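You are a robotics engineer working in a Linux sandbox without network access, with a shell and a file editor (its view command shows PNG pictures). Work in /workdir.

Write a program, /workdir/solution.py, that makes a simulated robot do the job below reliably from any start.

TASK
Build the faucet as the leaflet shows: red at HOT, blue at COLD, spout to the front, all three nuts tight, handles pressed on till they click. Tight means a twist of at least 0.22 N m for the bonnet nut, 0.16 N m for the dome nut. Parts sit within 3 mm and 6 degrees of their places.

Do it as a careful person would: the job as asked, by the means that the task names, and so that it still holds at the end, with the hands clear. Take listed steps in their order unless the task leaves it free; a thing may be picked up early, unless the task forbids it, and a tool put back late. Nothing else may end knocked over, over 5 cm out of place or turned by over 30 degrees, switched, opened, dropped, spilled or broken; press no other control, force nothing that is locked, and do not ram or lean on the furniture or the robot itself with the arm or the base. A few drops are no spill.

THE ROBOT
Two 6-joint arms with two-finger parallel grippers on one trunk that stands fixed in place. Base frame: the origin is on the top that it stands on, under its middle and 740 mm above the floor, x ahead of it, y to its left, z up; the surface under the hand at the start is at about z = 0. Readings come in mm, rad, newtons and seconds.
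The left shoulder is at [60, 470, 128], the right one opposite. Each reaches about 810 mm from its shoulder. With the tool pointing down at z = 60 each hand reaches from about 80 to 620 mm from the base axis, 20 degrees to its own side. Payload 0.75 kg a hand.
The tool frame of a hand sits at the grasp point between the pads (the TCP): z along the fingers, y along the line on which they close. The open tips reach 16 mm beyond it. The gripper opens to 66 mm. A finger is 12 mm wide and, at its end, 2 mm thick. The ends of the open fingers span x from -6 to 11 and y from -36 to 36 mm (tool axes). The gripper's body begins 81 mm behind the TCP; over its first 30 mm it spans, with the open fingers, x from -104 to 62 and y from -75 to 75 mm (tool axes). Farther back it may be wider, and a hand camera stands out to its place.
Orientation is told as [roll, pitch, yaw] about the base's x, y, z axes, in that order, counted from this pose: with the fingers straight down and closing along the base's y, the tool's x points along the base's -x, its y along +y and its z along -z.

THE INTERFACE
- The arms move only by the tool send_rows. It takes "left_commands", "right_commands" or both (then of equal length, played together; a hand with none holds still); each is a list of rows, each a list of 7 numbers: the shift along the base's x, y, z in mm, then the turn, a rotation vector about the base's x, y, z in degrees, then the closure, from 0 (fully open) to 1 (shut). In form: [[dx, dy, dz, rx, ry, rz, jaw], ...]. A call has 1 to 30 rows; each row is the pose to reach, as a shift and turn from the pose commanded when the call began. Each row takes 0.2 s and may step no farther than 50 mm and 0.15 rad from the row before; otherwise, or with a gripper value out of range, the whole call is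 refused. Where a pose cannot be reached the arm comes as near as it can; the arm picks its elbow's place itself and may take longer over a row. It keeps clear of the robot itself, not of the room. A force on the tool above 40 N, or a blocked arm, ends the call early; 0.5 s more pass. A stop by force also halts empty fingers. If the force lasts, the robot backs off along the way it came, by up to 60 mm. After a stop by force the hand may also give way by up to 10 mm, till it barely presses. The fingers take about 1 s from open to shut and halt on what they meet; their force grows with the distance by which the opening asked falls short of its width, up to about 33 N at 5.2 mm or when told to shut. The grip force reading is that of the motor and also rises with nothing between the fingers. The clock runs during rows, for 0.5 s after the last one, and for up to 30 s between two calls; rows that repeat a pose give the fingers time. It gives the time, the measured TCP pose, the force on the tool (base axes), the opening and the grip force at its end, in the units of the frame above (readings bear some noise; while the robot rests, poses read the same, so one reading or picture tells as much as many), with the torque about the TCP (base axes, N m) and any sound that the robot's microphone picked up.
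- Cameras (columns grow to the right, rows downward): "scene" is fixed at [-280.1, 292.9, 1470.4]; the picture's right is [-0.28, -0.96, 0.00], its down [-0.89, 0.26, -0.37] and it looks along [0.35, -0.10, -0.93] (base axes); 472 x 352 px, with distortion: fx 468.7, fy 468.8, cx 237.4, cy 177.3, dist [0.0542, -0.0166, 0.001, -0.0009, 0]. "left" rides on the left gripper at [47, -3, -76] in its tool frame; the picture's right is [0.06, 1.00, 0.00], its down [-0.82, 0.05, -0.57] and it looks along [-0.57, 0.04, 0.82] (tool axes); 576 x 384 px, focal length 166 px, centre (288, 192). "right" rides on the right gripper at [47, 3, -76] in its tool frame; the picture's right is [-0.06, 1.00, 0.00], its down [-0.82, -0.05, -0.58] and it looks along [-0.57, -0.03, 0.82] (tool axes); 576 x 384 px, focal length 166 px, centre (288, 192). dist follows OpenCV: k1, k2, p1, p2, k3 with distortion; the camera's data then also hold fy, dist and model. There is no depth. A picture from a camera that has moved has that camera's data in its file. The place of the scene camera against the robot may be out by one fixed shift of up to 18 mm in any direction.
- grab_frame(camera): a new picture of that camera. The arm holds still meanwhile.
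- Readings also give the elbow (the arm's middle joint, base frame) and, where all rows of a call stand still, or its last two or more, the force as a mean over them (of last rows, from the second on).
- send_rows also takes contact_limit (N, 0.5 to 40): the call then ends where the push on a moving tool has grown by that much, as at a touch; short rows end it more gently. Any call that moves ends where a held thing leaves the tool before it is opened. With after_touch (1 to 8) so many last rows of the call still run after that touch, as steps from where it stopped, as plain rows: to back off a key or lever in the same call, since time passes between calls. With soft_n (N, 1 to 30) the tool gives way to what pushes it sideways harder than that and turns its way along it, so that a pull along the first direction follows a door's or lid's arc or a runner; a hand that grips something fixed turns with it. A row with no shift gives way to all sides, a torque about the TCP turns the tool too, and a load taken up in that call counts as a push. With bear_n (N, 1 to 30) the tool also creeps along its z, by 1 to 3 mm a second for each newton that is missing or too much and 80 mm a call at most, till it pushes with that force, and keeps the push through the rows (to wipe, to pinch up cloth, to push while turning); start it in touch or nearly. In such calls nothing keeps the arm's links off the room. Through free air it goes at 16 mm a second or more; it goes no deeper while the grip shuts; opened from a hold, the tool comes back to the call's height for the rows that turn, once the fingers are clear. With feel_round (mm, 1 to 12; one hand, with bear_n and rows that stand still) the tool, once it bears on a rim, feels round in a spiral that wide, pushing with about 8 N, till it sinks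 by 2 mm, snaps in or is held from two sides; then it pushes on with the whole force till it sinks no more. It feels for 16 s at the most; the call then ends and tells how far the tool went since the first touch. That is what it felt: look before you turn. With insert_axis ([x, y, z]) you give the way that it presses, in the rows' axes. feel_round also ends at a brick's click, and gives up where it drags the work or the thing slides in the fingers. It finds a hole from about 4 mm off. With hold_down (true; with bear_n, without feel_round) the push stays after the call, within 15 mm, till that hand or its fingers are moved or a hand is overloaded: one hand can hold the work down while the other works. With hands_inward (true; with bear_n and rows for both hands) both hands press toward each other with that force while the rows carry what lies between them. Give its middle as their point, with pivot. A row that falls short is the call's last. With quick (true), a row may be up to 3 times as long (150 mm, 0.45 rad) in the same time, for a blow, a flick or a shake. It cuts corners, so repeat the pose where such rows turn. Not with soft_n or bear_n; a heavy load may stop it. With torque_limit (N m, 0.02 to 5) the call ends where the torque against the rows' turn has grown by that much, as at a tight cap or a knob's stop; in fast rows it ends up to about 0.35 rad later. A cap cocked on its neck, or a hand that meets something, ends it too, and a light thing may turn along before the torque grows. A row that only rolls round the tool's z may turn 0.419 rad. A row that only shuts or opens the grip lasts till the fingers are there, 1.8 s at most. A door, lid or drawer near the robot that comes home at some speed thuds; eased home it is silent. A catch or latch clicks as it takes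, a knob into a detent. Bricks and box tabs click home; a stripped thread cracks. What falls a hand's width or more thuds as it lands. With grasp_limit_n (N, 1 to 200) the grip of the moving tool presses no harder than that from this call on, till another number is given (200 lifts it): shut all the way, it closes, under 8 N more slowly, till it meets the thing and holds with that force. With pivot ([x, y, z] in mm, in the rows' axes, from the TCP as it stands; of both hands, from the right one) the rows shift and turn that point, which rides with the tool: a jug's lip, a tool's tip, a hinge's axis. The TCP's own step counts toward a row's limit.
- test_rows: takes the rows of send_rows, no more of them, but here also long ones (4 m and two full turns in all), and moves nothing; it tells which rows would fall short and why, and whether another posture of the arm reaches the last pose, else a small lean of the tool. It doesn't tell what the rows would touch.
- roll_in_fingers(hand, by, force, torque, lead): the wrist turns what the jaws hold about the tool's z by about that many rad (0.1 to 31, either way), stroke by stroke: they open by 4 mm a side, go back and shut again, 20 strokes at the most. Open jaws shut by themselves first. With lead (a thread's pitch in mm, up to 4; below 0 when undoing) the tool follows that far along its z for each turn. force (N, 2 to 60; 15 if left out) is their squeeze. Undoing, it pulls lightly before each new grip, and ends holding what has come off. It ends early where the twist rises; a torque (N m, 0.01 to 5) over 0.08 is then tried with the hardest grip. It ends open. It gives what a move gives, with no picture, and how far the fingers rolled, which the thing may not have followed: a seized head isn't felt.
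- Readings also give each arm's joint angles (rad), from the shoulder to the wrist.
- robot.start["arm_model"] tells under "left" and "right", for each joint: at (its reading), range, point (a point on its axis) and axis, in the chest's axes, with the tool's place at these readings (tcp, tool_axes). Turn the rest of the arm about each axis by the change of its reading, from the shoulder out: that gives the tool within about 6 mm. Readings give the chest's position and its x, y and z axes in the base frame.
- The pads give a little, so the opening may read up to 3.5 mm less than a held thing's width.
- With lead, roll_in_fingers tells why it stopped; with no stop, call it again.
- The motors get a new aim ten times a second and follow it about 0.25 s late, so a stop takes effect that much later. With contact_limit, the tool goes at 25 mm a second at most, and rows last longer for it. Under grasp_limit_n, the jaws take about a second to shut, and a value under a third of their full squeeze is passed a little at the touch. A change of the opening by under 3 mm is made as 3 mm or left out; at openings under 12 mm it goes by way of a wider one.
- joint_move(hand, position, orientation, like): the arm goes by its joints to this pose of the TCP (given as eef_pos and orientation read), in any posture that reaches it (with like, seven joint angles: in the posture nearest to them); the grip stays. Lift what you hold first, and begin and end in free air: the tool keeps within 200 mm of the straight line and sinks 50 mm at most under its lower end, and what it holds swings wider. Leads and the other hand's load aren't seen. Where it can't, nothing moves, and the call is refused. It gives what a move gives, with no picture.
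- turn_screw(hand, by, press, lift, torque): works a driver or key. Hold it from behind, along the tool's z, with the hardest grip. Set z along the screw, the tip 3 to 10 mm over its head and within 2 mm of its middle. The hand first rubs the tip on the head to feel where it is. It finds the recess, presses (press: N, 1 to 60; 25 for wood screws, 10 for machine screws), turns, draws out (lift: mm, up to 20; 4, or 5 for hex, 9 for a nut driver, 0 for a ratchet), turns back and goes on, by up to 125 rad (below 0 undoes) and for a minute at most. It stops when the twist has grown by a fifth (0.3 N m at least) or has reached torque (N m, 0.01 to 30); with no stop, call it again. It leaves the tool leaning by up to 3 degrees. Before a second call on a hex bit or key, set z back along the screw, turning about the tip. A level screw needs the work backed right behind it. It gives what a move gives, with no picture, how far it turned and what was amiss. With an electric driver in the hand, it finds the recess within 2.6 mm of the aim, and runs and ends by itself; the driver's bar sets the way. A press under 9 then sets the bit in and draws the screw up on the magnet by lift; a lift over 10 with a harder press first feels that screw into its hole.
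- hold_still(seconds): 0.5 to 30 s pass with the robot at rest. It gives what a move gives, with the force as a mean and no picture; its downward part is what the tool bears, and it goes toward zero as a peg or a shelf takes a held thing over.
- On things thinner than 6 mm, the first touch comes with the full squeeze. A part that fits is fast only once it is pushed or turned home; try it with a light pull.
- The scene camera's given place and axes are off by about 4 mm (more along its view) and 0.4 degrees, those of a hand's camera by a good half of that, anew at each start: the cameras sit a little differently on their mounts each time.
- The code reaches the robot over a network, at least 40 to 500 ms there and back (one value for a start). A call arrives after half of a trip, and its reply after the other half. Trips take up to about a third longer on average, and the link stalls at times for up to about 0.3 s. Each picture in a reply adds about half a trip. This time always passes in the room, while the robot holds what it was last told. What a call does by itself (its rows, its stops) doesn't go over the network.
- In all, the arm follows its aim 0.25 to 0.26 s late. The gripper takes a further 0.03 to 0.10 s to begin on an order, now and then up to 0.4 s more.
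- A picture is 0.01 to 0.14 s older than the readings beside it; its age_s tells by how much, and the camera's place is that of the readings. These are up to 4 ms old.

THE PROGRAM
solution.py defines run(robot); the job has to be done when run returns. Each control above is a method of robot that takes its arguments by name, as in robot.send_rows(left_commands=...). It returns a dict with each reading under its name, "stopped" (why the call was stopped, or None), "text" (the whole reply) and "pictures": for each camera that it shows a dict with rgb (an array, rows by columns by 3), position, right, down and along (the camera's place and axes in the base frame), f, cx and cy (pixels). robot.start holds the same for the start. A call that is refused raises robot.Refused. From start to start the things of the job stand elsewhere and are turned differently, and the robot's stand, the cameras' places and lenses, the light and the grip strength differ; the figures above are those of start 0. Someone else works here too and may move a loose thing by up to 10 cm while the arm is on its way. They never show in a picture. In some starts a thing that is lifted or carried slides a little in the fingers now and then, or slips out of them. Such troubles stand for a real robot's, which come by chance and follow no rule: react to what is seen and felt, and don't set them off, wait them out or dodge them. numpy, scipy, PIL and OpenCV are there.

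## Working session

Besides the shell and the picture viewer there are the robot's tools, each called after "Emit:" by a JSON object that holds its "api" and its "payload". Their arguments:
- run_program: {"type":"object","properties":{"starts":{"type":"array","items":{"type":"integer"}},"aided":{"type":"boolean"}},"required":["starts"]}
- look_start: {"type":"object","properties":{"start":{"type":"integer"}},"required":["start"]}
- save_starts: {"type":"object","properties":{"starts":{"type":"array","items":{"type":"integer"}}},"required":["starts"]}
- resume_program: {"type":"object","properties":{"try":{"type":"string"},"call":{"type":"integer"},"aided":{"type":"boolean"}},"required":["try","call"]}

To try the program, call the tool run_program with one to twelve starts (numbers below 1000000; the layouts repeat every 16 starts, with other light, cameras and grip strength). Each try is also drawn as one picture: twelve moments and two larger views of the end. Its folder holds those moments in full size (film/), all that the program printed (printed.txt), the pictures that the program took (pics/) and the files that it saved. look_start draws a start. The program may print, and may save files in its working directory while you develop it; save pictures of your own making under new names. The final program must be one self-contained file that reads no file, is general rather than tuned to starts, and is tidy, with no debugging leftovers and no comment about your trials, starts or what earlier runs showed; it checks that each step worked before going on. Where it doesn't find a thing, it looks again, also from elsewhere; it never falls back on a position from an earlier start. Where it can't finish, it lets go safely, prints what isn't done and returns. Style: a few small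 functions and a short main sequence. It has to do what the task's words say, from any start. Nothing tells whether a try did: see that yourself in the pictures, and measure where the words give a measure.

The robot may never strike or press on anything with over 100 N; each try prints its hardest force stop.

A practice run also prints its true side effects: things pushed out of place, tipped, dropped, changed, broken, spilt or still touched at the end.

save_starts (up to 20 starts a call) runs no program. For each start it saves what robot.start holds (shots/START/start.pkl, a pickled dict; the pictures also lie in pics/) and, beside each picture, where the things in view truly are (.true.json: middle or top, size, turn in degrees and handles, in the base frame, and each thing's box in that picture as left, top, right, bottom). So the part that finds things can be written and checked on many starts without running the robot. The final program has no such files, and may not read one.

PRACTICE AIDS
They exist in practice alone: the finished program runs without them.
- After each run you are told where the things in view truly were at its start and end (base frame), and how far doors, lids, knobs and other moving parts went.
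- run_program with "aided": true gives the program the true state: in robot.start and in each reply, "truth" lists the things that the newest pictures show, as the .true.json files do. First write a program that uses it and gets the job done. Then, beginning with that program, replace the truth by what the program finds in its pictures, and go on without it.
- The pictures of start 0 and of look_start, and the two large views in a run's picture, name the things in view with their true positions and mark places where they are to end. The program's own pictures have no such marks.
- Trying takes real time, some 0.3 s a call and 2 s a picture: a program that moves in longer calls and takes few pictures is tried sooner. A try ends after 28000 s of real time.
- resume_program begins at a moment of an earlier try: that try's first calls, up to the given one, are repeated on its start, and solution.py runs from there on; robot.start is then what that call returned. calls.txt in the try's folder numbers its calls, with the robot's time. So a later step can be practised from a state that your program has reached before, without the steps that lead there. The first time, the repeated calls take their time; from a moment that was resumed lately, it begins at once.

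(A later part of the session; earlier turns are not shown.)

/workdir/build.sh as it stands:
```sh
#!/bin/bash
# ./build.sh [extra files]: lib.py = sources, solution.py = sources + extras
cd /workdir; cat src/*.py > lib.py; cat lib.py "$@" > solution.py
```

```bash
cd /workdir && cat src/c4_fit.py src/c5_find.py src/c6_calib.py
```

```text
# ----------------------------------------------------------- model fitting

SIGHT_STEPS = np.geomspace(1.2, 130, 24)


@dataclass(eq=False)
class Thing:
    name: str
    pose: np.ndarray
    shape: Shape = None
    score: tuple = (0.0, 0.0)

    def __post_init__(self):
        self.shape = self.shape or SHAPES[self.name]

    @property
    def at(self):
        return self.pose[:3, 3]

    @property
    def axis(self):
        return self.pose[:3, 2]

    @property
    def middle(self):
        return apply(self.pose, self.shape.middle)

    @property
    def merit(self):
        return self.score[0] ** 2 * self.score[1]

    def moved(self, pose):
        return Thing(self.name, pose, self.shape)

    def distance(self, points):
        return self.shape.distance((points - self.at) @ self.pose[:3, :3])


def in_sight(view, points, things):
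    """Which points the view shows, unhidden by the fingers or the things."""
    seen = view.sample(view.free, points) > 0
    for thing in things:
        rays = unit(view.eye - points)
        along = np.maximum(((thing.middle - points) * rays).sum(1), 0)
        near = seen & (np.linalg.norm(points + along[:, None] * rays - thing.middle, axis=1) < thing.shape.size)
        if near.any():
            depth = thing.distance(points[near, None] + rays[near, None] * SIGHT_STEPS[:, None])
            seen[near] = (depth.min(1) > -0.25) & (thing.distance(points[near]) > -0.4)
    return seen


def visible_edges(thing, view, others):
    step = np.clip(np.linalg.norm(thing.middle - view.eye) / 70, 1.2, 4)
    points, directions = thing.shape.edges(apply(np.linalg.inv(thing.pose), view.eye), step)
    seen = in_sight(view, apply(thing.pose, points), [thing, *others])
    return points[seen], directions[seen]


def edge_pixels(view, pose, points, directions):
    """Where edges lie in the picture, and their normals there."""
    pixels = view.project(apply(pose, points))
    return pixels, unit(view.project(apply(pose, points + 0.1 * directions)) - pixels)[:, ::-1] * [1, -1]


def edge_strength(view, pixels, normals, offsets):
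    """How clearly the picture has an edge with these normals, 0 to 1, at offsets along them."""
    slopes = read_pixels(view.slopes, pixels[:, None] + offsets[:, None] * normals[:, None])
    n = normals[:, None, None].astype(np.float32)
    across = ((slopes[..., :3] * n[..., 0] + slopes[..., 3:] * n[..., 1]) ** 2).sum(-1)
    strength = np.sqrt(np.maximum(across - 2 * ((slopes ** 2).sum(-1) - across), 0))
    return strength / (strength + 0.04)


def edge_clearness(view, pose, points, directions):
    """For each point of a model's edges, how clearly the picture has that edge."""
    return edge_strength(view, *edge_pixels(view, pose, points, directions), np.array([-0.7, 0, 0.7])).max(1)


def nearest_edges(view, pixels, normals, reach):
    """For each model point, the offset to the picture's best edge nearby, and that edge's strength."""
    offsets = np.arange(-2 * reach - 1, 2 * reach + 1.01, 0.5)
    strength = edge_strength(view, pixels, normals, offsets)
    before, here, after = strength[:, :-2], strength[:, 1:-1], strength[:, 2:]
    merit = here * ((here > before) & (here >= after)) * np.exp(-0.25 * (offsets[1:-1] / reach) ** 2)
    best = np.arange(len(pixels)), merit.argmax(1)
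    refine = 0.25 * (after - before)[best] / np.maximum((2 * here - before - after)[best], 1e-4)
    return offsets[1:-1][best[1]] + np.clip(refine, -0.3, 0.3), merit[best]


def fit(thing, views, spread, others=(), pivot=None, reaches=(3, 2, 1.2, 0.8)):
    """Moves a thing until its edges lie on those of the pictures.

    The spread tells how far it may shift along, and turn about, each axis of the pivot frame."""
    pivot = frame(thing.middle) if pivot is None else pivot
    basis = np.kron(np.eye(2), pivot[:3, :3]) * spread
    start, centre, x = thing, pivot[:3, 3], np.zeros(6)
    for reach in reaches:
        edges = [visible_edges(thing, view, others) for view in views]
        for _ in range(2):
            rows, misses, weights = [np.zeros((0, 6))], [[]], [[]]
            for view, (points, directions) in zip(views, edges):
                if len(points) > 5:
                    pixels, normals = edge_pixels(view, thing.pose, points, directions)
                    miss, weight = nearest_edges(view, pixels, normals, reach)
                    world = apply(thing.pose, points)
                    pull = np.column_stack([((view.project(world + 0.1 * e) - pixels) * normals).sum(1) * 10 for e in np.eye(3)])
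                    rows.append(np.hstack([pull, np.cross(world - centre, pull)]) @ basis)
                    misses.append(miss)
                    weights.append(weight ** 2)
            rows, misses, weights = map(np.concatenate, (rows, misses, weights))
            step = np.zeros(6)
            for _ in range(5):
                weighted = rows.T * weights / (1 + ((misses - rows @ step) / (0.5 * reach)) ** 2)
                step = np.linalg.solve(weighted @ rows + np.eye(6), weighted @ misses - x)
            x += step
            twist = basis @ x
            thing = start.moved(frame(centre + twist[:3], turn(twist[3:])) @ frame(-centre) @ start.pose)
    return thing


# ---------------------------------------------------------- finding things

CELL = 2.0
GRID = plane_grid([-40, -360, 0], [0, CELL, 0], [CELL, 0, 0], 560, 380)


def paint_map(views, height):
    """The paints that the views show on a level plane; the nearest view counts most."""
    strips = []
    for points in np.array_split(GRID + height * UP, 20):
        total, weights = 0, 1e-6
        for view in views:
            pixels = view.project(points)
            weight = read_pixels(view.free, pixels) * (4e4 / ((points - view.eye) ** 2).sum(-1)) ** 1.5
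            total, weights = total + read_pixels(view.paints, pixels) * weight[..., None], weights + weight
        strips.append((total / weights[..., None]).astype(np.float16))
    return np.concatenate(strips)


level_map = lru_cache(8)(paint_map)


def disc(radius):
    size = 2 * int(radius / CELL) + 1
    return cv2.getStructuringElement(cv2.MORPH_ELLIPSE, (size, size))


def patches(layer, radius):
    """Middles of the round patches in a map, the clearest first."""
    inner, outer = (cv2.filter2D(layer.astype(np.float32), -1, disc(r) / disc(r).sum()) for r in (radius, 1.42 * radius + 3))
    contrast = np.pad((inner - outer)[10:-10, 10:-10], 10)
    peaks = (contrast == cv2.dilate(contrast, disc(12))) & (contrast > 0.04)
    return GRID[peaks][np.argsort(-contrast[peaks])]


def painted_skin(shape, poses, count):
    """Points of the skin whose paint is known, in each pose, with their normals and paints."""
    painted = np.flatnonzero(shape.paints != OTHER)
    chosen = painted[(np.arange(count) * 0.618 % 1 * len(painted)).astype(int)]
    turned = np.swapaxes(poses[:, :3, :3], 1, 2)
    return shape.points[chosen] @ turned + poses[:, None, :3, 3], shape.normals[chosen] @ turned, shape.paints[chosen]


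def paint_shown(view, points, normals, paints):
    """How large each skin point is in the view, and how much it has its paint. Chrome is grey where it mirrors the room."""
    pixels, rays = view.project(points), view.eye - points
    distance = np.linalg.norm(rays, axis=-1)
    facing = (rays * normals).sum(-1) / distance
    telling = (paints != CHROME) | (2 * facing * normals[..., 2] - rays[..., 2] / distance > 0.1)
    size = np.maximum(facing, 0) * telling * read_pixels(view.free, pixels) / distance ** 2
    return size, read_pixels(view.paints, pixels)[:, np.arange(len(paints)), paints % 6]


def likeness(shape, poses, views, count):
    """For each pose, how much more of the shape's skin shows its own paint than does not."""
    skin = painted_skin(shape, poses, count)
    return sum((size * (shown - 0.4)).sum(1) for size, shown in (paint_shown(view, *skin) for view in views))


def likeliest(name, poses, views, count=200):
    poses = np.array(poses)
    chunks = np.array_split(poses, len(poses) * count // 20000 + 1)
    return Thing(name, poses[np.argmax(np.concatenate([likeness(SHAPES[name], chunk, views, count) for chunk in chunks]))])


def rate(thing, views, others=()):
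    """How clearly the views show the thing's edges and its paints, each from 0 to 1."""
    edges, paints = np.array([0, 4e-5]), np.array([0, 1e-5])
    skin = painted_skin(thing.shape, thing.pose[None], 400)
    for view in views:
        points, directions = visible_edges(thing, view, others)
        if len(points) > 5:
            clearness = edge_clearness(view, thing.pose, points, directions)
            edges += np.array([clearness.sum(), len(points)]) / np.sum((view.eye - thing.middle) ** 2)
        size, shown = paint_shown(view, *skin)
        size = size[0] * in_sight(view, skin[0][0] + 0.3 * skin[1][0], [thing, *others])
        paints += [size @ shown[0], size.sum()]
    return edges[0] / edges[1], paints[0] / paints[1]


def best_rated(things, views, others):
    for thing in things:
        thing.score = rate(thing, views, others)
    return max(things, key=lambda thing: thing.merit)


def fit_resting(starts, views, spread, others, may_lean):
    """The best fit of a part from some poses at rest. The spout's mirroring edges must show another lean plainly."""
    kept = best_rated([fit(start, views, spread, others) for start in starts], views, others)
    if not may_lean:
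        return kept
    free = best_rated([fit(start, views, np.add(spread, [0, 0, 1.4, 0.1, 0.1, 0]), others) for start in (kept, starts[0])], views, others)
    free.score = free.score[0] - 0.07 * (free.name == "spout"), free.score[1]
    return max(kept, free, key=lambda thing: thing.merit)


def best_views(views, point, others=(), count=5):
    """The nearest views that have a point in sight."""
    seeing = [view for view in views if in_sight(view, np.array([point], float), others)[0]]
    return sorted(seeing, key=lambda view: np.linalg.norm(view.eye - point))[:count]


def spread_out(pose, reach, step, yaws):
    """The pose shifted over a square and turned by each of the yaws, in degrees."""
    shifts = np.arange(-reach, reach + 0.1, step)
    return [frame(pose[:3, 3] + [x, y, 0], turn_z(np.radians(yaw)) @ pose[:3, :3])
            for x in shifts for y in shifts for yaw in yaws]


def find_large(name, poses, views):
    thing = likeliest(name, poses, views)
    thing = likeliest(name, spread_out(thing.pose, 12, 4, (-4, -2, 0, 2, 4)), views, 600)
    return fit(thing, views, [8, 8, 1, 0, 0, 0.06], reaches=(4, 3, 2, 1.2))


def find_base(views):
    seats = patches(paint_map(views, 72)[..., BRASS], 14)[:25]
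    poses = [frame((a + b) / 2, turn_z(heading(b - a))) for a, b in itertools.combinations(seats, 2)
             if abs(np.linalg.norm(b - a) - 2 * SEAT_SPACING) < 16]
    if not poses:
        raise Trouble("the base is not in sight")
    base = find_large("base", poses, views)
    dots = apply(base.pose, [(x, y, 40) for y in (-42, 42) for x in (-124.7, 124.7)])
    shown = sum(view.sample(view.paints, dots) * in_sight(view, dots + UP, [base])[:, None] for view in views)
    if shown[0, RED] + shown[1, BLUE] < shown[3, RED] + shown[2, BLUE]:
        base = base.moved(base.pose @ frame(axes=turn_z(np.pi)))
    return base


def find_board(views):
    places = patches(paint_map(views, 12)[..., WOOD], 80)[:3]
    board = find_large("board", [p for at in places for p in spread_out(frame(at), 60, 20, range(0, 180, 10))], views)
    return max(board, board.moved(board.pose @ frame(axes=turn_z(np.pi))), key=lambda way: rate(Thing("fittings", way.pose), views)[0])


def find_leaflet(views):
    return find_large("leaflet", spread_out(frame((520, 170, 0), turn_y(np.radians(-62.5))), 120, 15, (-5, 0, 5)), views)


@dataclass
class Look:
    """How a part shows from above in one of the ways it can rest."""
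    paint: int
    spot: tuple
    radius: float
    yaws: int = 1
    lean: tuple = (0, 0, 0)  # degrees about z, then x, then y


def cartridge_looks(paint):
    return [Look(paint, (0, 0, 26), 10), Look(paint, (0, 0, 16), 12, 24, (0, 0, 104)), Look(paint, (0, 0, 16), 12, 24, (0, 0, 74))]


def handle_looks(paint):
    leaning = [Look(paint, (0, 0, 18), 20, 36, lean) for lean in ((45, 0, 58), (27, 0, 45), (-27, 0, 45))]
    return [Look(paint, (0, 0, 21), 26, 36), Look(paint, (0, 0, 16), 26, 36, (0, 0, 180)), *leaning]


SPOUT_NOD = 12.5  # degrees by which the spout leans when it stands on its hub and its nozzle
LOOKS = {
    "spout": [*(Look(GREY, (0, 0, 43), 19, 120, (0, 0, nod)) for nod in (0, SPOUT_NOD, 17)),
              Look(GREY, (0, 0, 21), 20, 120, (0, 90, 2.5)), Look(GREY, (0, 0, 21), 20, 120, (0, -90, 2.5))],
    "hot handle": handle_looks(RED),
    "cold handle": handle_looks(BLUE),
    "hot cartridge": cartridge_looks(RED),
    "cold cartridge": cartridge_looks(BLUE),
    "bonnet nut": [Look(BRASS, (0, 0, 14), 17), Look(BRASS, (0, 0, 2), 17, 1, (0, 0, 180)), Look(BRASS, (0, 0, 8), 13, 24, (0, 0, 90))],
    "bearing ring": [Look(GREY, (0, 0, 4), 20)],
    "bell cover": [Look(GREY, (0, 0, 28), 19), Look(GREY, (0, 0, 2), 25, 1, (0, 0, 180)), Look(GREY, (0, 0, 12), 18, 24, (0, 0, 101))],
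    "dome nut": [Look(GREY, (0, 0, 18), 17), Look(GREY, (0, 0, 0), 19, 1, (0, 0, 180)), Look(GREY, (0, 0, 9), 14, 24, (0, 0, 90))],
}


# ------------------------------------------------------------- calibration

def plane_features(view, grid):
    """Features of the picture as laid flat on a plane: their cells, turns, descriptors and rays."""
    grey = cv2.cvtColor(view.rgb, cv2.COLOR_RGB2GRAY)
    grey = cv2.convertScaleAbs(grey, alpha=230 / np.percentile(grey, 99))
    mask = cv2.erode(view.sample(view.clear_of_fingers(10), grid), np.ones((9, 9)))
    keys, descriptors = cv2.SIFT_create(900, contrastThreshold=0.02).detectAndCompute(view.sample(grey, grid), mask)
    if len(keys) < 10:
        return None
    cells = np.array([key.pt for key in keys]) - 0.25
    points = grid[0, 0] + cells @ [grid[0, 1] - grid[0, 0], grid[1, 0] - grid[0, 0]]
    return cells, np.radians([key.angle for key in keys]), descriptors, view.local_rays(view.project(points))


def match_features(a, b):
    """Pairs of rays to the same spots of a plane, from two pictures."""
    near = (np.linalg.norm(a[0][:, None] - b[0], axis=2) < 90) & (np.abs(wrap(a[1][:, None] - b[1])) < 0.5)
    best = cv2.BFMatcher().knnMatch(a[2], b[2], 2, mask=near.astype(np.uint8))
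    pairs = np.array([(m[0].queryIdx, m[0].trainIdx) for m in best if len(m) == 2 and m[0].distance < 0.72 * m[1].distance])
    if len(pairs) < 12:
        return None
    inliers = cv2.findHomography(a[0][pairs[:, 0]], b[0][pairs[:, 1]], cv2.RANSAC, 2.5)[1]
    if inliers is None or inliers.sum() < 12:
        return None
    pairs = pairs[inliers.ravel() > 0]
    return a[3][pairs[:, 0]], b[3][pairs[:, 1]]


def shared_rays(views):
    """All matches among the views: the two views' numbers and the two rays of each."""
    leaflet = plane_grid([500, 480, -30], [0, -1.2, 0], [0.41, 0, 1.13], 500, 280)
    table = plane_grid([0, 680, 15], [0, -1.5, 0], [1.5, 0, 0], 800, 420)
    found = []
    for grid in (leaflet, table):
        features = [plane_features(view, grid) for view in views]
        for i, j in itertools.combinations(range(len(views)), 2):
            rays = features[i] and features[j] and match_features(features[i], features[j])
            if rays:
                found.append((np.tile([i, j], (len(rays[0]), 1)), *rays))
    if not found:
        raise Trouble("the pictures have nothing in common")
    return [np.concatenate(column) for column in zip(*found)]


def edge_marks(view, pose, points, directions, reach):
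    """Model points, where the picture has them, and the edges' normals scaled by their clearness."""
    pixels, normals = edge_pixels(view, pose, points, directions)
    miss, weight = nearest_edges(view, pixels, normals, reach)
    return points, pixels + miss[:, None] * normals, normals * weight[:, None]


def model_marks(views, things, reach):
    """Edge marks of the things and of the fingers, with the numbers of their views and bodies."""
    sides = [(a * [1, s, 1], (b - a) * [1, s, 1]) for a, b in zip(FINGER_OUTLINE, FINGER_OUTLINE[1:]) for s in (-1, 1)]
    fingers = np.array([(start + t * side, unit(side)) for start, side in sides for t in (0.2, 0.4, 0.6, 0.8)])
    marks = []
    for i, view in enumerate(views):
        marks.append((np.tile([i, len(things) + i], (len(fingers), 1)), *edge_marks(view, view.tool, *fingers.swapaxes(0, 1), reach)))
        for k, thing in enumerate(things):
            points, directions = visible_edges(thing, view, [other for other in things if other is not thing])
            if len(points) > 20 and np.linalg.norm(thing.middle - view.eye) < 500:
                chosen = slice(None, None, len(points) // int(thing.shape.size / 2 + 10) + 1)
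                marks.append((np.tile([i, k], (len(points[chosen]), 1)),
                              *edge_marks(view, thing.pose, points[chosen], directions[chosen], reach)))
    return [np.concatenate(column) for column in zip(*marks)]


def calibrate(arms, views, matches, things=(), stages=((0.05, 4), (0.015, 3), (0.005, 2), (0.002, 1))):
    """Finds the joints' zero errors and the cameras' mounts that make matched rays meet and models fit.

    The things stay at their heights; they are returned as shifted and turned."""
    pairs, first, second = matches
    spread = np.r_[np.tile([0.04] * 6 + [2.5] * 3 + [0.003] * 3, 2), np.tile([20, 20, 0.1], len(things))]
    focals, centres = np.array([[view.focal] for view in views]), np.array([view.centre for view in views])

    def apply_guess(x):
        values = x * spread
        for arm, errors in zip(arms, values[:24].reshape(2, -1)):
            arm.errors = errors
        for view in views:
            view.locate()
        return [thing.moved(frame(thing.at + [dx, dy, 0], turn_z(yaw) @ thing.pose[:3, :3]))
                for thing, (dx, dy, yaw) in zip(things, values[24:].reshape(-1, 3))]

    def misses(x, noise, reach, numbers, points, pixels, normals):
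        bodies = np.array([thing.pose for thing in apply_guess(x)] + [view.tool for view in views])
        cameras = np.array([view.camera for view in views])
        a, b = (np.einsum("nij,nj->ni", cameras[k, :3, :3], rays) for k, rays in zip(pairs.T, (first, second)))
        base = unit(cameras[pairs[:, 1], :3, 3] - cameras[pairs[:, 0], :3, 3])
        normal = np.cross(base, a)
        apart = (normal * b).sum(1) / np.sqrt((normal ** 2).sum(1) + (np.cross(base, b) ** 2).sum(1))
        local = (np.linalg.inv(cameras)[:, None] @ bodies)[numbers[:, 0], numbers[:, 1]]
        local = np.einsum("nij,nj->ni", local[:, :3, :3], points) + local[:, :3, 3]
        seen = centres[numbers[:, 0]] + focals[numbers[:, 0]] * local[:, :2] / local[:, 2:]
        return np.r_[apart / noise, ((seen - pixels) * normals).sum(1) / (0.5 * reach), 0.5 * x]

    x = np.r_[arms[0].errors, arms[1].errors, np.zeros(3 * len(things))] / spread
    for noise, reach in stages:
        marks = model_marks(views, apply_guess(x), reach)
        x = least_squares(misses, x, loss="cauchy", max_nfev=8, args=(noise, reach, *marks)).x
    return apply_guess(x)
```

```bash
cd /workdir && cat src/c7_world.py src/c8_astray.py src/d_tour.py
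```

```text
# ------------------------------------------------------------------- world

BOARD_TOP, CLUTTER_HEIGHT = 12.0, 105.0


class Hull:
    """A convex obstacle: what lies behind all of its planes, each given by a point and a normal."""

    def __init__(self, *planes):
        self.normals = unit(np.array([normal for _, normal in planes], float))
        self.levels = np.array([np.dot(point, normal) for (point, _), normal in zip(planes, self.normals)])

    def distance(self, points):
        return (points @ self.normals.T - self.levels).max(-1)


class Clutter:
    """Unknown things on the table, taken as columns over the larger patches that they cover, with a margin."""

    def __init__(self, covered):
        covered = covered.astype(np.uint8)
        footprint = cv2.dilate(covered & cv2.dilate(cv2.erode(covered, disc(16)), disc(26)), disc(6))
        inside, outside = (cv2.distanceTransform(m, cv2.DIST_L2, 5) for m in (footprint, 1 - footprint))
        self.field = CELL * (outside - inside)

    def distance(self, points):
        row, column = (np.clip((points[..., k] - GRID[0, 0, k]) / CELL + 0.5, 0, self.field.shape[k] - 1).astype(int) for k in (0, 1))
        return np.maximum(self.field[row, column], points[..., 2] - CLUTTER_HEIGHT)


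def robot_body():
    foot = Shape(Lathe([(0, 0, OTHER), (105, 0, OTHER), (105, 10, OTHER), (68, 10, OTHER), (68, 85, OTHER),
                        (50, 85, OTHER), (50, 170, OTHER), (0, 170, OTHER)]))
    mast = Shape(rod((0, 0, 0), (0, 0, 35), 50, OTHER), rod((0, 0, 0), (0, 0, 105), 40, OTHER),
                 rod((0, 0, 90), (-80, -10, 550), 28, OTHER))
    return [Thing("mast", np.eye(4), mast)] + [Thing("foot", frame(at * [1, 1, 0]), foot) for at in SHOULDERS.values()]


def leaflet_stand(leaflet):
    """The space under the leaflet and its back leaf."""
    across, normal = leaflet.pose[:3, 1], leaflet.axis
    ridge = apply(leaflet.pose, [297, 0, 0])
    return Hull((ridge, normal), (ridge, unit(normal * [-1, -1, 0]) + [0, 0, 0.2]), (ridge, UP),
                (ridge + 212 * across, across), (ridge - 212 * across, -across))


def bare_map(views):
    """Where some view shows bare table or wood."""
    shown = (view.sample(view.paints[..., WOOD:] * view.free[..., None], GRID).sum(-1) for view in views)
    return np.any([cv2.blur(layer, (5, 5)) > 0.8 for layer in shown], axis=0)


def find_wall(grey):
    """The wall along the table's left edge: the line beyond which the map most plainly turns grey."""
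    contrast = cv2.filter2D(grey.astype(np.float32), -1, np.r_[np.full(6, -2.0), 0, np.ones(12)][None], anchor=(6, 0))

    def plainness(line):
        x = np.arange(160, 600, 4.0)
        return read_pixels(contrast, np.column_stack([line[0] + line[1] * (x - 380) - GRID[0, 0, 1], x - GRID[0, 0, 0]]) / CELL).sum()

    y, slope = max(itertools.product(np.arange(540, 740, 2.0), np.arange(-0.15, 0.15, 0.01)), key=plainness)
    return Hull(((380, y, 0), (slope, -1, 0)))


class World:
    """What is known of the table and the things on it."""

    def __init__(self, arms, views, base, board):
        self.arms, self.base, self.board, self.leaflet = arms, base, board, find_leaflet(views)
        self.fittings, self.loose, self.mounted = Thing("fittings", board.pose), [], []
        self.absent, self.last_seen, self.base_astray = [], {}, False
        paints = paint_map(views, 0)
        arms[0].wall = arms[1].wall = find_wall(paints[..., GREY])
        self.fixed, self.body = [arms[0].wall, leaflet_stand(self.leaflet)], robot_body()
        self.fixed.append(Clutter(~bare_map(views) & (paints[..., WOOD:].sum(-1) < 0.5) & (self.depth(GRID + 5 * UP) > 15)))

    @property
    def things(self):
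        things = self.base, self.board, self.fittings, self.leaflet, *self.loose, *self.mounted
        return [thing for thing in things if thing not in self.absent]

    def missing(self, name):
        return COUNTS[name] - sum(thing.name == name for thing in self.things)

    def other_than(self, arm):
        return next(other for other in self.arms if other is not arm)

    def without(self, *things):
        """The world as it would be with some things taken away."""
        other = copy.copy(self)
        other.absent = [*self.absent, *things]
        return other

    def holding(self, part):
        """The world as it would be with a part added."""
        other = copy.copy(self)
        other.loose = [*self.loose, part]
        return other

    def forget(self, part):
        """Takes a loose part off the list, and notes where to look for it."""
        self.loose.remove(part)
        self.last_seen[part.name] = part.middle

    def place_base(self, base):
        """Takes a new pose of the base, with all that is on it."""
        change = base.pose @ np.linalg.inv(self.base.pose)
        for thing in (self.base, *self.mounted):
            thing.pose = change @ thing.pose

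    def depth(self, points):
        """Distances of points from all that stands on the table, as far as they are small."""
        depth = np.min([obstacle.distance(points) for obstacle in self.fixed], axis=0)
        for thing in (*self.body, *self.things):
            near = np.sum((points - thing.middle) ** 2, axis=-1) < (thing.shape.size + 65) ** 2
            depth[near] = np.minimum(depth[near], thing.distance(points[near]))
        return depth

    def apart(self, points):
        """Distances of points from the loose parts, as seen from above."""
        skins = [apply(part.pose, part.shape.points)[:, :2] for part in self.loose]
        return KDTree(np.concatenate([[(1e4, 0)], *skins])).query(points[..., :2])[0]

    def floors(self, name, points):
        """The heights at which a part may rest, each with a mask of the points where it may."""
        outside = self.board.distance(points * [1, 1, 0] + 6 * UP)
        floors = [(0.0, outside > -5), (BOARD_TOP, outside < 6)]
        for top in (42.0, 60.0) * (name != "spout"):
            under, over = (self.base.distance(points * [1, 1, 0] + z * UP) for z in (top - 10, top + 4))
            floors.append((top, (under < 0) & (over > 0)))
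        return floors + [(BOARD_TOP + 8, outside < 0)] * (name == "bearing ring")

    def candidates(self, name, views, near=None, reach=np.inf):
        """The ways in which a part may be lying about, each fitted to the views, the best first."""
        found = []
        for look in LOOKS[name]:
            axes = Rotation.from_euler("zxy", look.lean, degrees=True).as_matrix()
            lift = axes[2] @ look.spot - (SHAPES[name].points @ axes[2]).min()
            for k, (floor, _) in enumerate(self.floors(name, GRID[0, :1])):
                spots = patches(level_map(tuple(views), 5 * round((floor + lift) / 5))[..., look.paint], look.radius)
                spots = spots[self.floors(name, spots)[k][1]] + (floor + lift) * UP
                if near is not None:
                    spots = spots[np.linalg.norm((spots - near)[:, :2], axis=1) < reach]
                room = np.minimum(self.depth(spots) - min(lift, look.radius) / 2, self.apart(spots) - 0.7 * look.radius)
                for spot in spots[room > 0][:6]:
                    poses = [frame(spot, turn_z(2 * np.pi * n / look.yaws) @ axes) @ frame(-np.array(look.spot))
                             for n in range(look.yaws)]
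                    found += [thing for thing in self.try_poses(name, look, poses, best_views(views, spot, self.things))
                              if self.floors(name, apply(thing.pose, [look.spot]))[k][1]]
        return sorted(found, key=lambda thing: -thing.merit)

    def try_poses(self, name, look, poses, views):
        if look.yaws > 1:
            skins = painted_skin(SHAPES[name], np.array(poses), 60)[0]
            poses = [pose for pose, depth in zip(poses, self.depth(skins)) if np.percentile(depth, 15) > -5]
        if not poses or not views:
            return []
        thing = likeliest(name, poses, views)
        thing = likeliest(name, spread_out(thing.pose, 6, 3, (-3, 0, 3) if look.yaws > 1 else (0,)), views, 400)
        return [fit_resting([thing], views, [3, 3, 0.4, 0, 0, 0.1 * (look.yaws > 1)], self.things, look.lean[2] % 180)]


# ------------------------------------------- parts that lean on other things

def resting_poses(world, name, near, reach):
    """For one attitude after another, the poses near a point in which a part would stay if let down on what is there."""
    shape = SHAPES[name]
    middle, span = shape.points.mean(0), int((reach + 1.5 * shape.size) / CELL)
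    cells = plane_grid(near * [1, 1, 0] - [span * CELL, span * CELL, 0], [0, CELL, 0], [CELL, 0, 0], 2 * span, 2 * span)
    heights = np.max([(z + 1) * (world.depth(cells + z * UP) < 0) for z in np.arange(1, 140, 2, np.float32)], axis=0)
    walls, step = cv2.dilate(heights, disc(4)), max(int(shape.size / 25), 2)
    spots = step * np.argwhere(np.linalg.norm((cells - near)[::step, ::step, :2], axis=2) < reach)
    for axes in Rotation.random(int(shape.size ** 2), 0).as_matrix():
        skin = (shape.points[::len(shape.points) // 200] - middle) @ axes.T
        under = (spots @ [2 * span, 1])[:, None] + np.round(skin[:, :2] / CELL).astype(int) @ [2 * span, 1]
        lifts = (heights.take(under) - skin[:, 2]).max(1, keepdims=True)
        touching = lifts + skin[:, 2] - walls.take(under) < 1.5 + 0.08 * shape.size
        steady = (touching.astype(np.float32) @ (skin @ circle(8).T > -2)).all(1) & (lifts[:, 0] < 135)
        poses = np.tile(frame(-axes @ middle, axes), (steady.sum(), 1, 1))
        poses[:, :3, 3] += cells[tuple(spots[steady].T)] + lifts[steady] * UP
        yield poses


def paint_share(shape, poses, views):
    """For each pose, the share of the shape's skin that shows its own paint."""
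    skin = painted_skin(shape, poses, 60)
    sizes, shown = np.array([paint_shown(view, *skin) for view in views]).swapaxes(0, 1)
    return (sizes * shown).sum((0, 2)) / (sizes.sum((0, 2)) + 1e-5)


def rough_edges(thing, views):
    """How clearly the views show edges close to those of the thing."""
    pixels = [edge_pixels(view, thing.pose, *visible_edges(thing, view, ())) for view in views]
    strengths = [edge_strength(view, *marks, np.arange(-2.0, 3)).max(1) for view, marks in zip(views, pixels)]
    return np.concatenate([np.zeros(30), *strengths]).mean()


def most_promising(name, batches, views):
    """Of batches of poses, the few that best match the views' paints and edges."""
    poses, ranks, chance = np.zeros((0, 4, 4)), np.zeros(0), np.random.default_rng(0)
    for batch in filter(len, batches):
        rank = np.minimum(paint_share(SHAPES[name], batch, views), 0.65) + 0.01 * chance.random(len(batch))
        poses, ranks = np.concatenate([poses, batch[rank > 0.25]]), np.r_[ranks, rank[rank > 0.25]]
        if len(poses) > 8000:
            poses, ranks = poses[np.argsort(ranks)[-6000:]], np.sort(ranks)[-6000:]
    merits = [paint_share(SHAPES[name], pose[None], views)[0] * rough_edges(Thing(name, pose), views) ** 2 for pose in poses]
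    return poses[np.argsort(merits)[-20:]]


def leaning_candidates(world, name, views, near, reach):
    """The ways in which a part may have come to rest in any attitude near a point, each fitted to the views, the best first."""
    shape = SHAPES[name]
    poses = most_promising(name, resting_poses(world, name, near, reach), views)
    jolts = np.array([frame(shape.middle + 3 * by[:3], turn(4 / shape.size * by[3:])) @ frame(-shape.middle)
                      for by in np.random.default_rng(0).normal(size=(200, 6))])
    poses = most_promising(name, [pose @ jolts for pose in poses], views)
    things = [fit(Thing(name, pose), views, [3, 3, 3, 0.1, 0.1, 0.1], world.things) for pose in poses]
    for thing in things:
        thing.score = rate(thing, views, world.things)
    return sorted(things, key=lambda thing: -thing.merit)


TOURS = {
    "left": [((330, 490, 250), 0, 12, 0), ((480, 460, 240), 0, 0, 10), ((440, 400, 240), -10, -12, -15),
             ((430, 330, 250), 12, 0, -110), ((480, 200, 250), 8, -10, 10), ((370, 70, 240), -10, 0, 55),
             ((200, 140, 230), 10, 0, -120), ((200, 260, 230), 0, 5, 0), ((350, 250, 220), -12, 0, -25),
             ((330, 450, 250), -8, 0, 70)],
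    "right": [((540, -190, 230), 0, -15, 5), ((450, -60, 240), 10, -18, 50), ((290, -30, 230), -8, -8, 10),
              ((190, -130, 220), 0, 0, 45), ((190, -170, 230), 0, 0, 170), ((330, -130, 230), 12, 0, 140),
              ((480, -150, 230), -12, -12, 80), ((380, -190, 220), 10, 0, 15)],
}
PARKED = {"left": hand_pose((330, 440, 270), 0, 0, 0), "right": hand_pose((350, -430, 270), 0, 0, 0)}


def tour(arm, rise):
    views = []
    for stop in TOURS[arm.side]:
        must(arm.swing(inverse(arm.side, shifted(hand_pose(*stop), rise * UP))))
        views.append(arm.look())
    must(arm.swing(inverse(arm.side, PARKED[arm.side])))
    arm.mount = mean_frame([np.linalg.inv(view.read_pose) @ view.reported for view in views])
    arm.table_tint = table_tint(views)
    arm.white = white_level(views)
    return views


def table_tint(views):
    grid = plane_grid([120, 300, 0], [0, -10, 0], [10, 0, 0], 50, 38).reshape(-1, 3)
    tints = np.concatenate([view.sample(view.tints(), grid[view.sample(view.free, grid) > 0]) for view in views])
    tint = np.median(tints, axis=0)
    for _ in range(4):
        tint = np.median(tints[np.linalg.norm(tints - tint, axis=1) < 0.06], axis=0)
    return tint


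def white_level(views):
    """How much bluer than the table the colourless things are in this light."""
    a, b = np.concatenate([view.tints()[::4, ::4][view.free[::4, ::4] > 0] - view.arm.table_tint for view in views]).T
    return np.median((b - a)[(b - a > 0.17) & (np.abs(a + b) < 0.06)])
```

```bash
cd /workdir && ./build.sh rec.py && python3 -c "import ast;ast.parse(open('solution.py').read())" && cat mock.py | head -30
```

```text
"""ideal robot without vision: smoke test of the motion code"""
import sys,pickle,numpy as np,time,solution as S
from solution import *
from tools import load
class Mock:
    class Refused(Exception): pass
    def __init__(s,n):
        s.start=load(n); s.r={k:v for k,v in s.start.items() if k!='pictures'}; s.t=0; s.calls=0; s.pics=0; s.name=None; s.turn=0
        s.cmd={a:hand_pose(s.r[a+'_eef_pos'],0,0,0) for a in('left','right')}; s.minroom=(99,)
    def send_rows(s,left_commands=None,right_commands=None,torque_limit=None):
        a='left' if left_commands else 'right'; rows=left_commands or right_commands; assert 1<=len(rows)<=30
        p0=prev=s.cmd[a]; stop=None
        for r in rows:
            p=frame(p0[:3,3]+r[:3],turn(np.radians(r[3:6]))@p0[:3,:3])
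            assert np.linalg.norm((p-prev)[:3,3])<=50 and angle_between(p,prev)<=.15 and 0<=r[6]<=1
            q=inverse(a,p); assert np.all(q>JOINT_LOW-.11) and np.all(q<JOINT_HIGH+.11),q
            if torque_limit: s.turn+=angle_between(p,prev)
            prev=p
            if torque_limit and s.turn>19: stop='torque'; break
        s.cmd[a]=p; m=forward(a,inverse(a,p)+droop(inverse(a,p)))
        s.r[a+'_eef_pos']=m[:3,3]; s.r[a+'_orientation']=Rotation.from_matrix(m[:3,:3]@DOWN).as_euler('xyz')
        s.r[a+'_finger_gap']=66*(1-r[6]) if r[6]<1 or not s.name else kind_of(s.name).width-2
        if r[6]<1 and s.turn>19: s.turn=0
        s.r[a+'_ft_torque']=[0,0,.4*(s.turn>19)]
        s.t+=len(rows)*.2+.7; s.calls+=1
        return dict(s.r,stopped=stop,text="",heard="snap")
    def grab_frame(s,camera):
        m=hand_pose(s.r[camera+'_eef_pos'],*np.degrees(s.r[camera+'_orientation']))@s.mount[camera]; s.pics+=1
        return dict(pictures={camera:dict(s.start['pictures'][camera],position=m[:3,3],right=m[:3,0],down=m[:3,1],along=m[:3,2])})
def good(t): t=t.moved(t.pose.copy()); t.score=(1,1); return t
```

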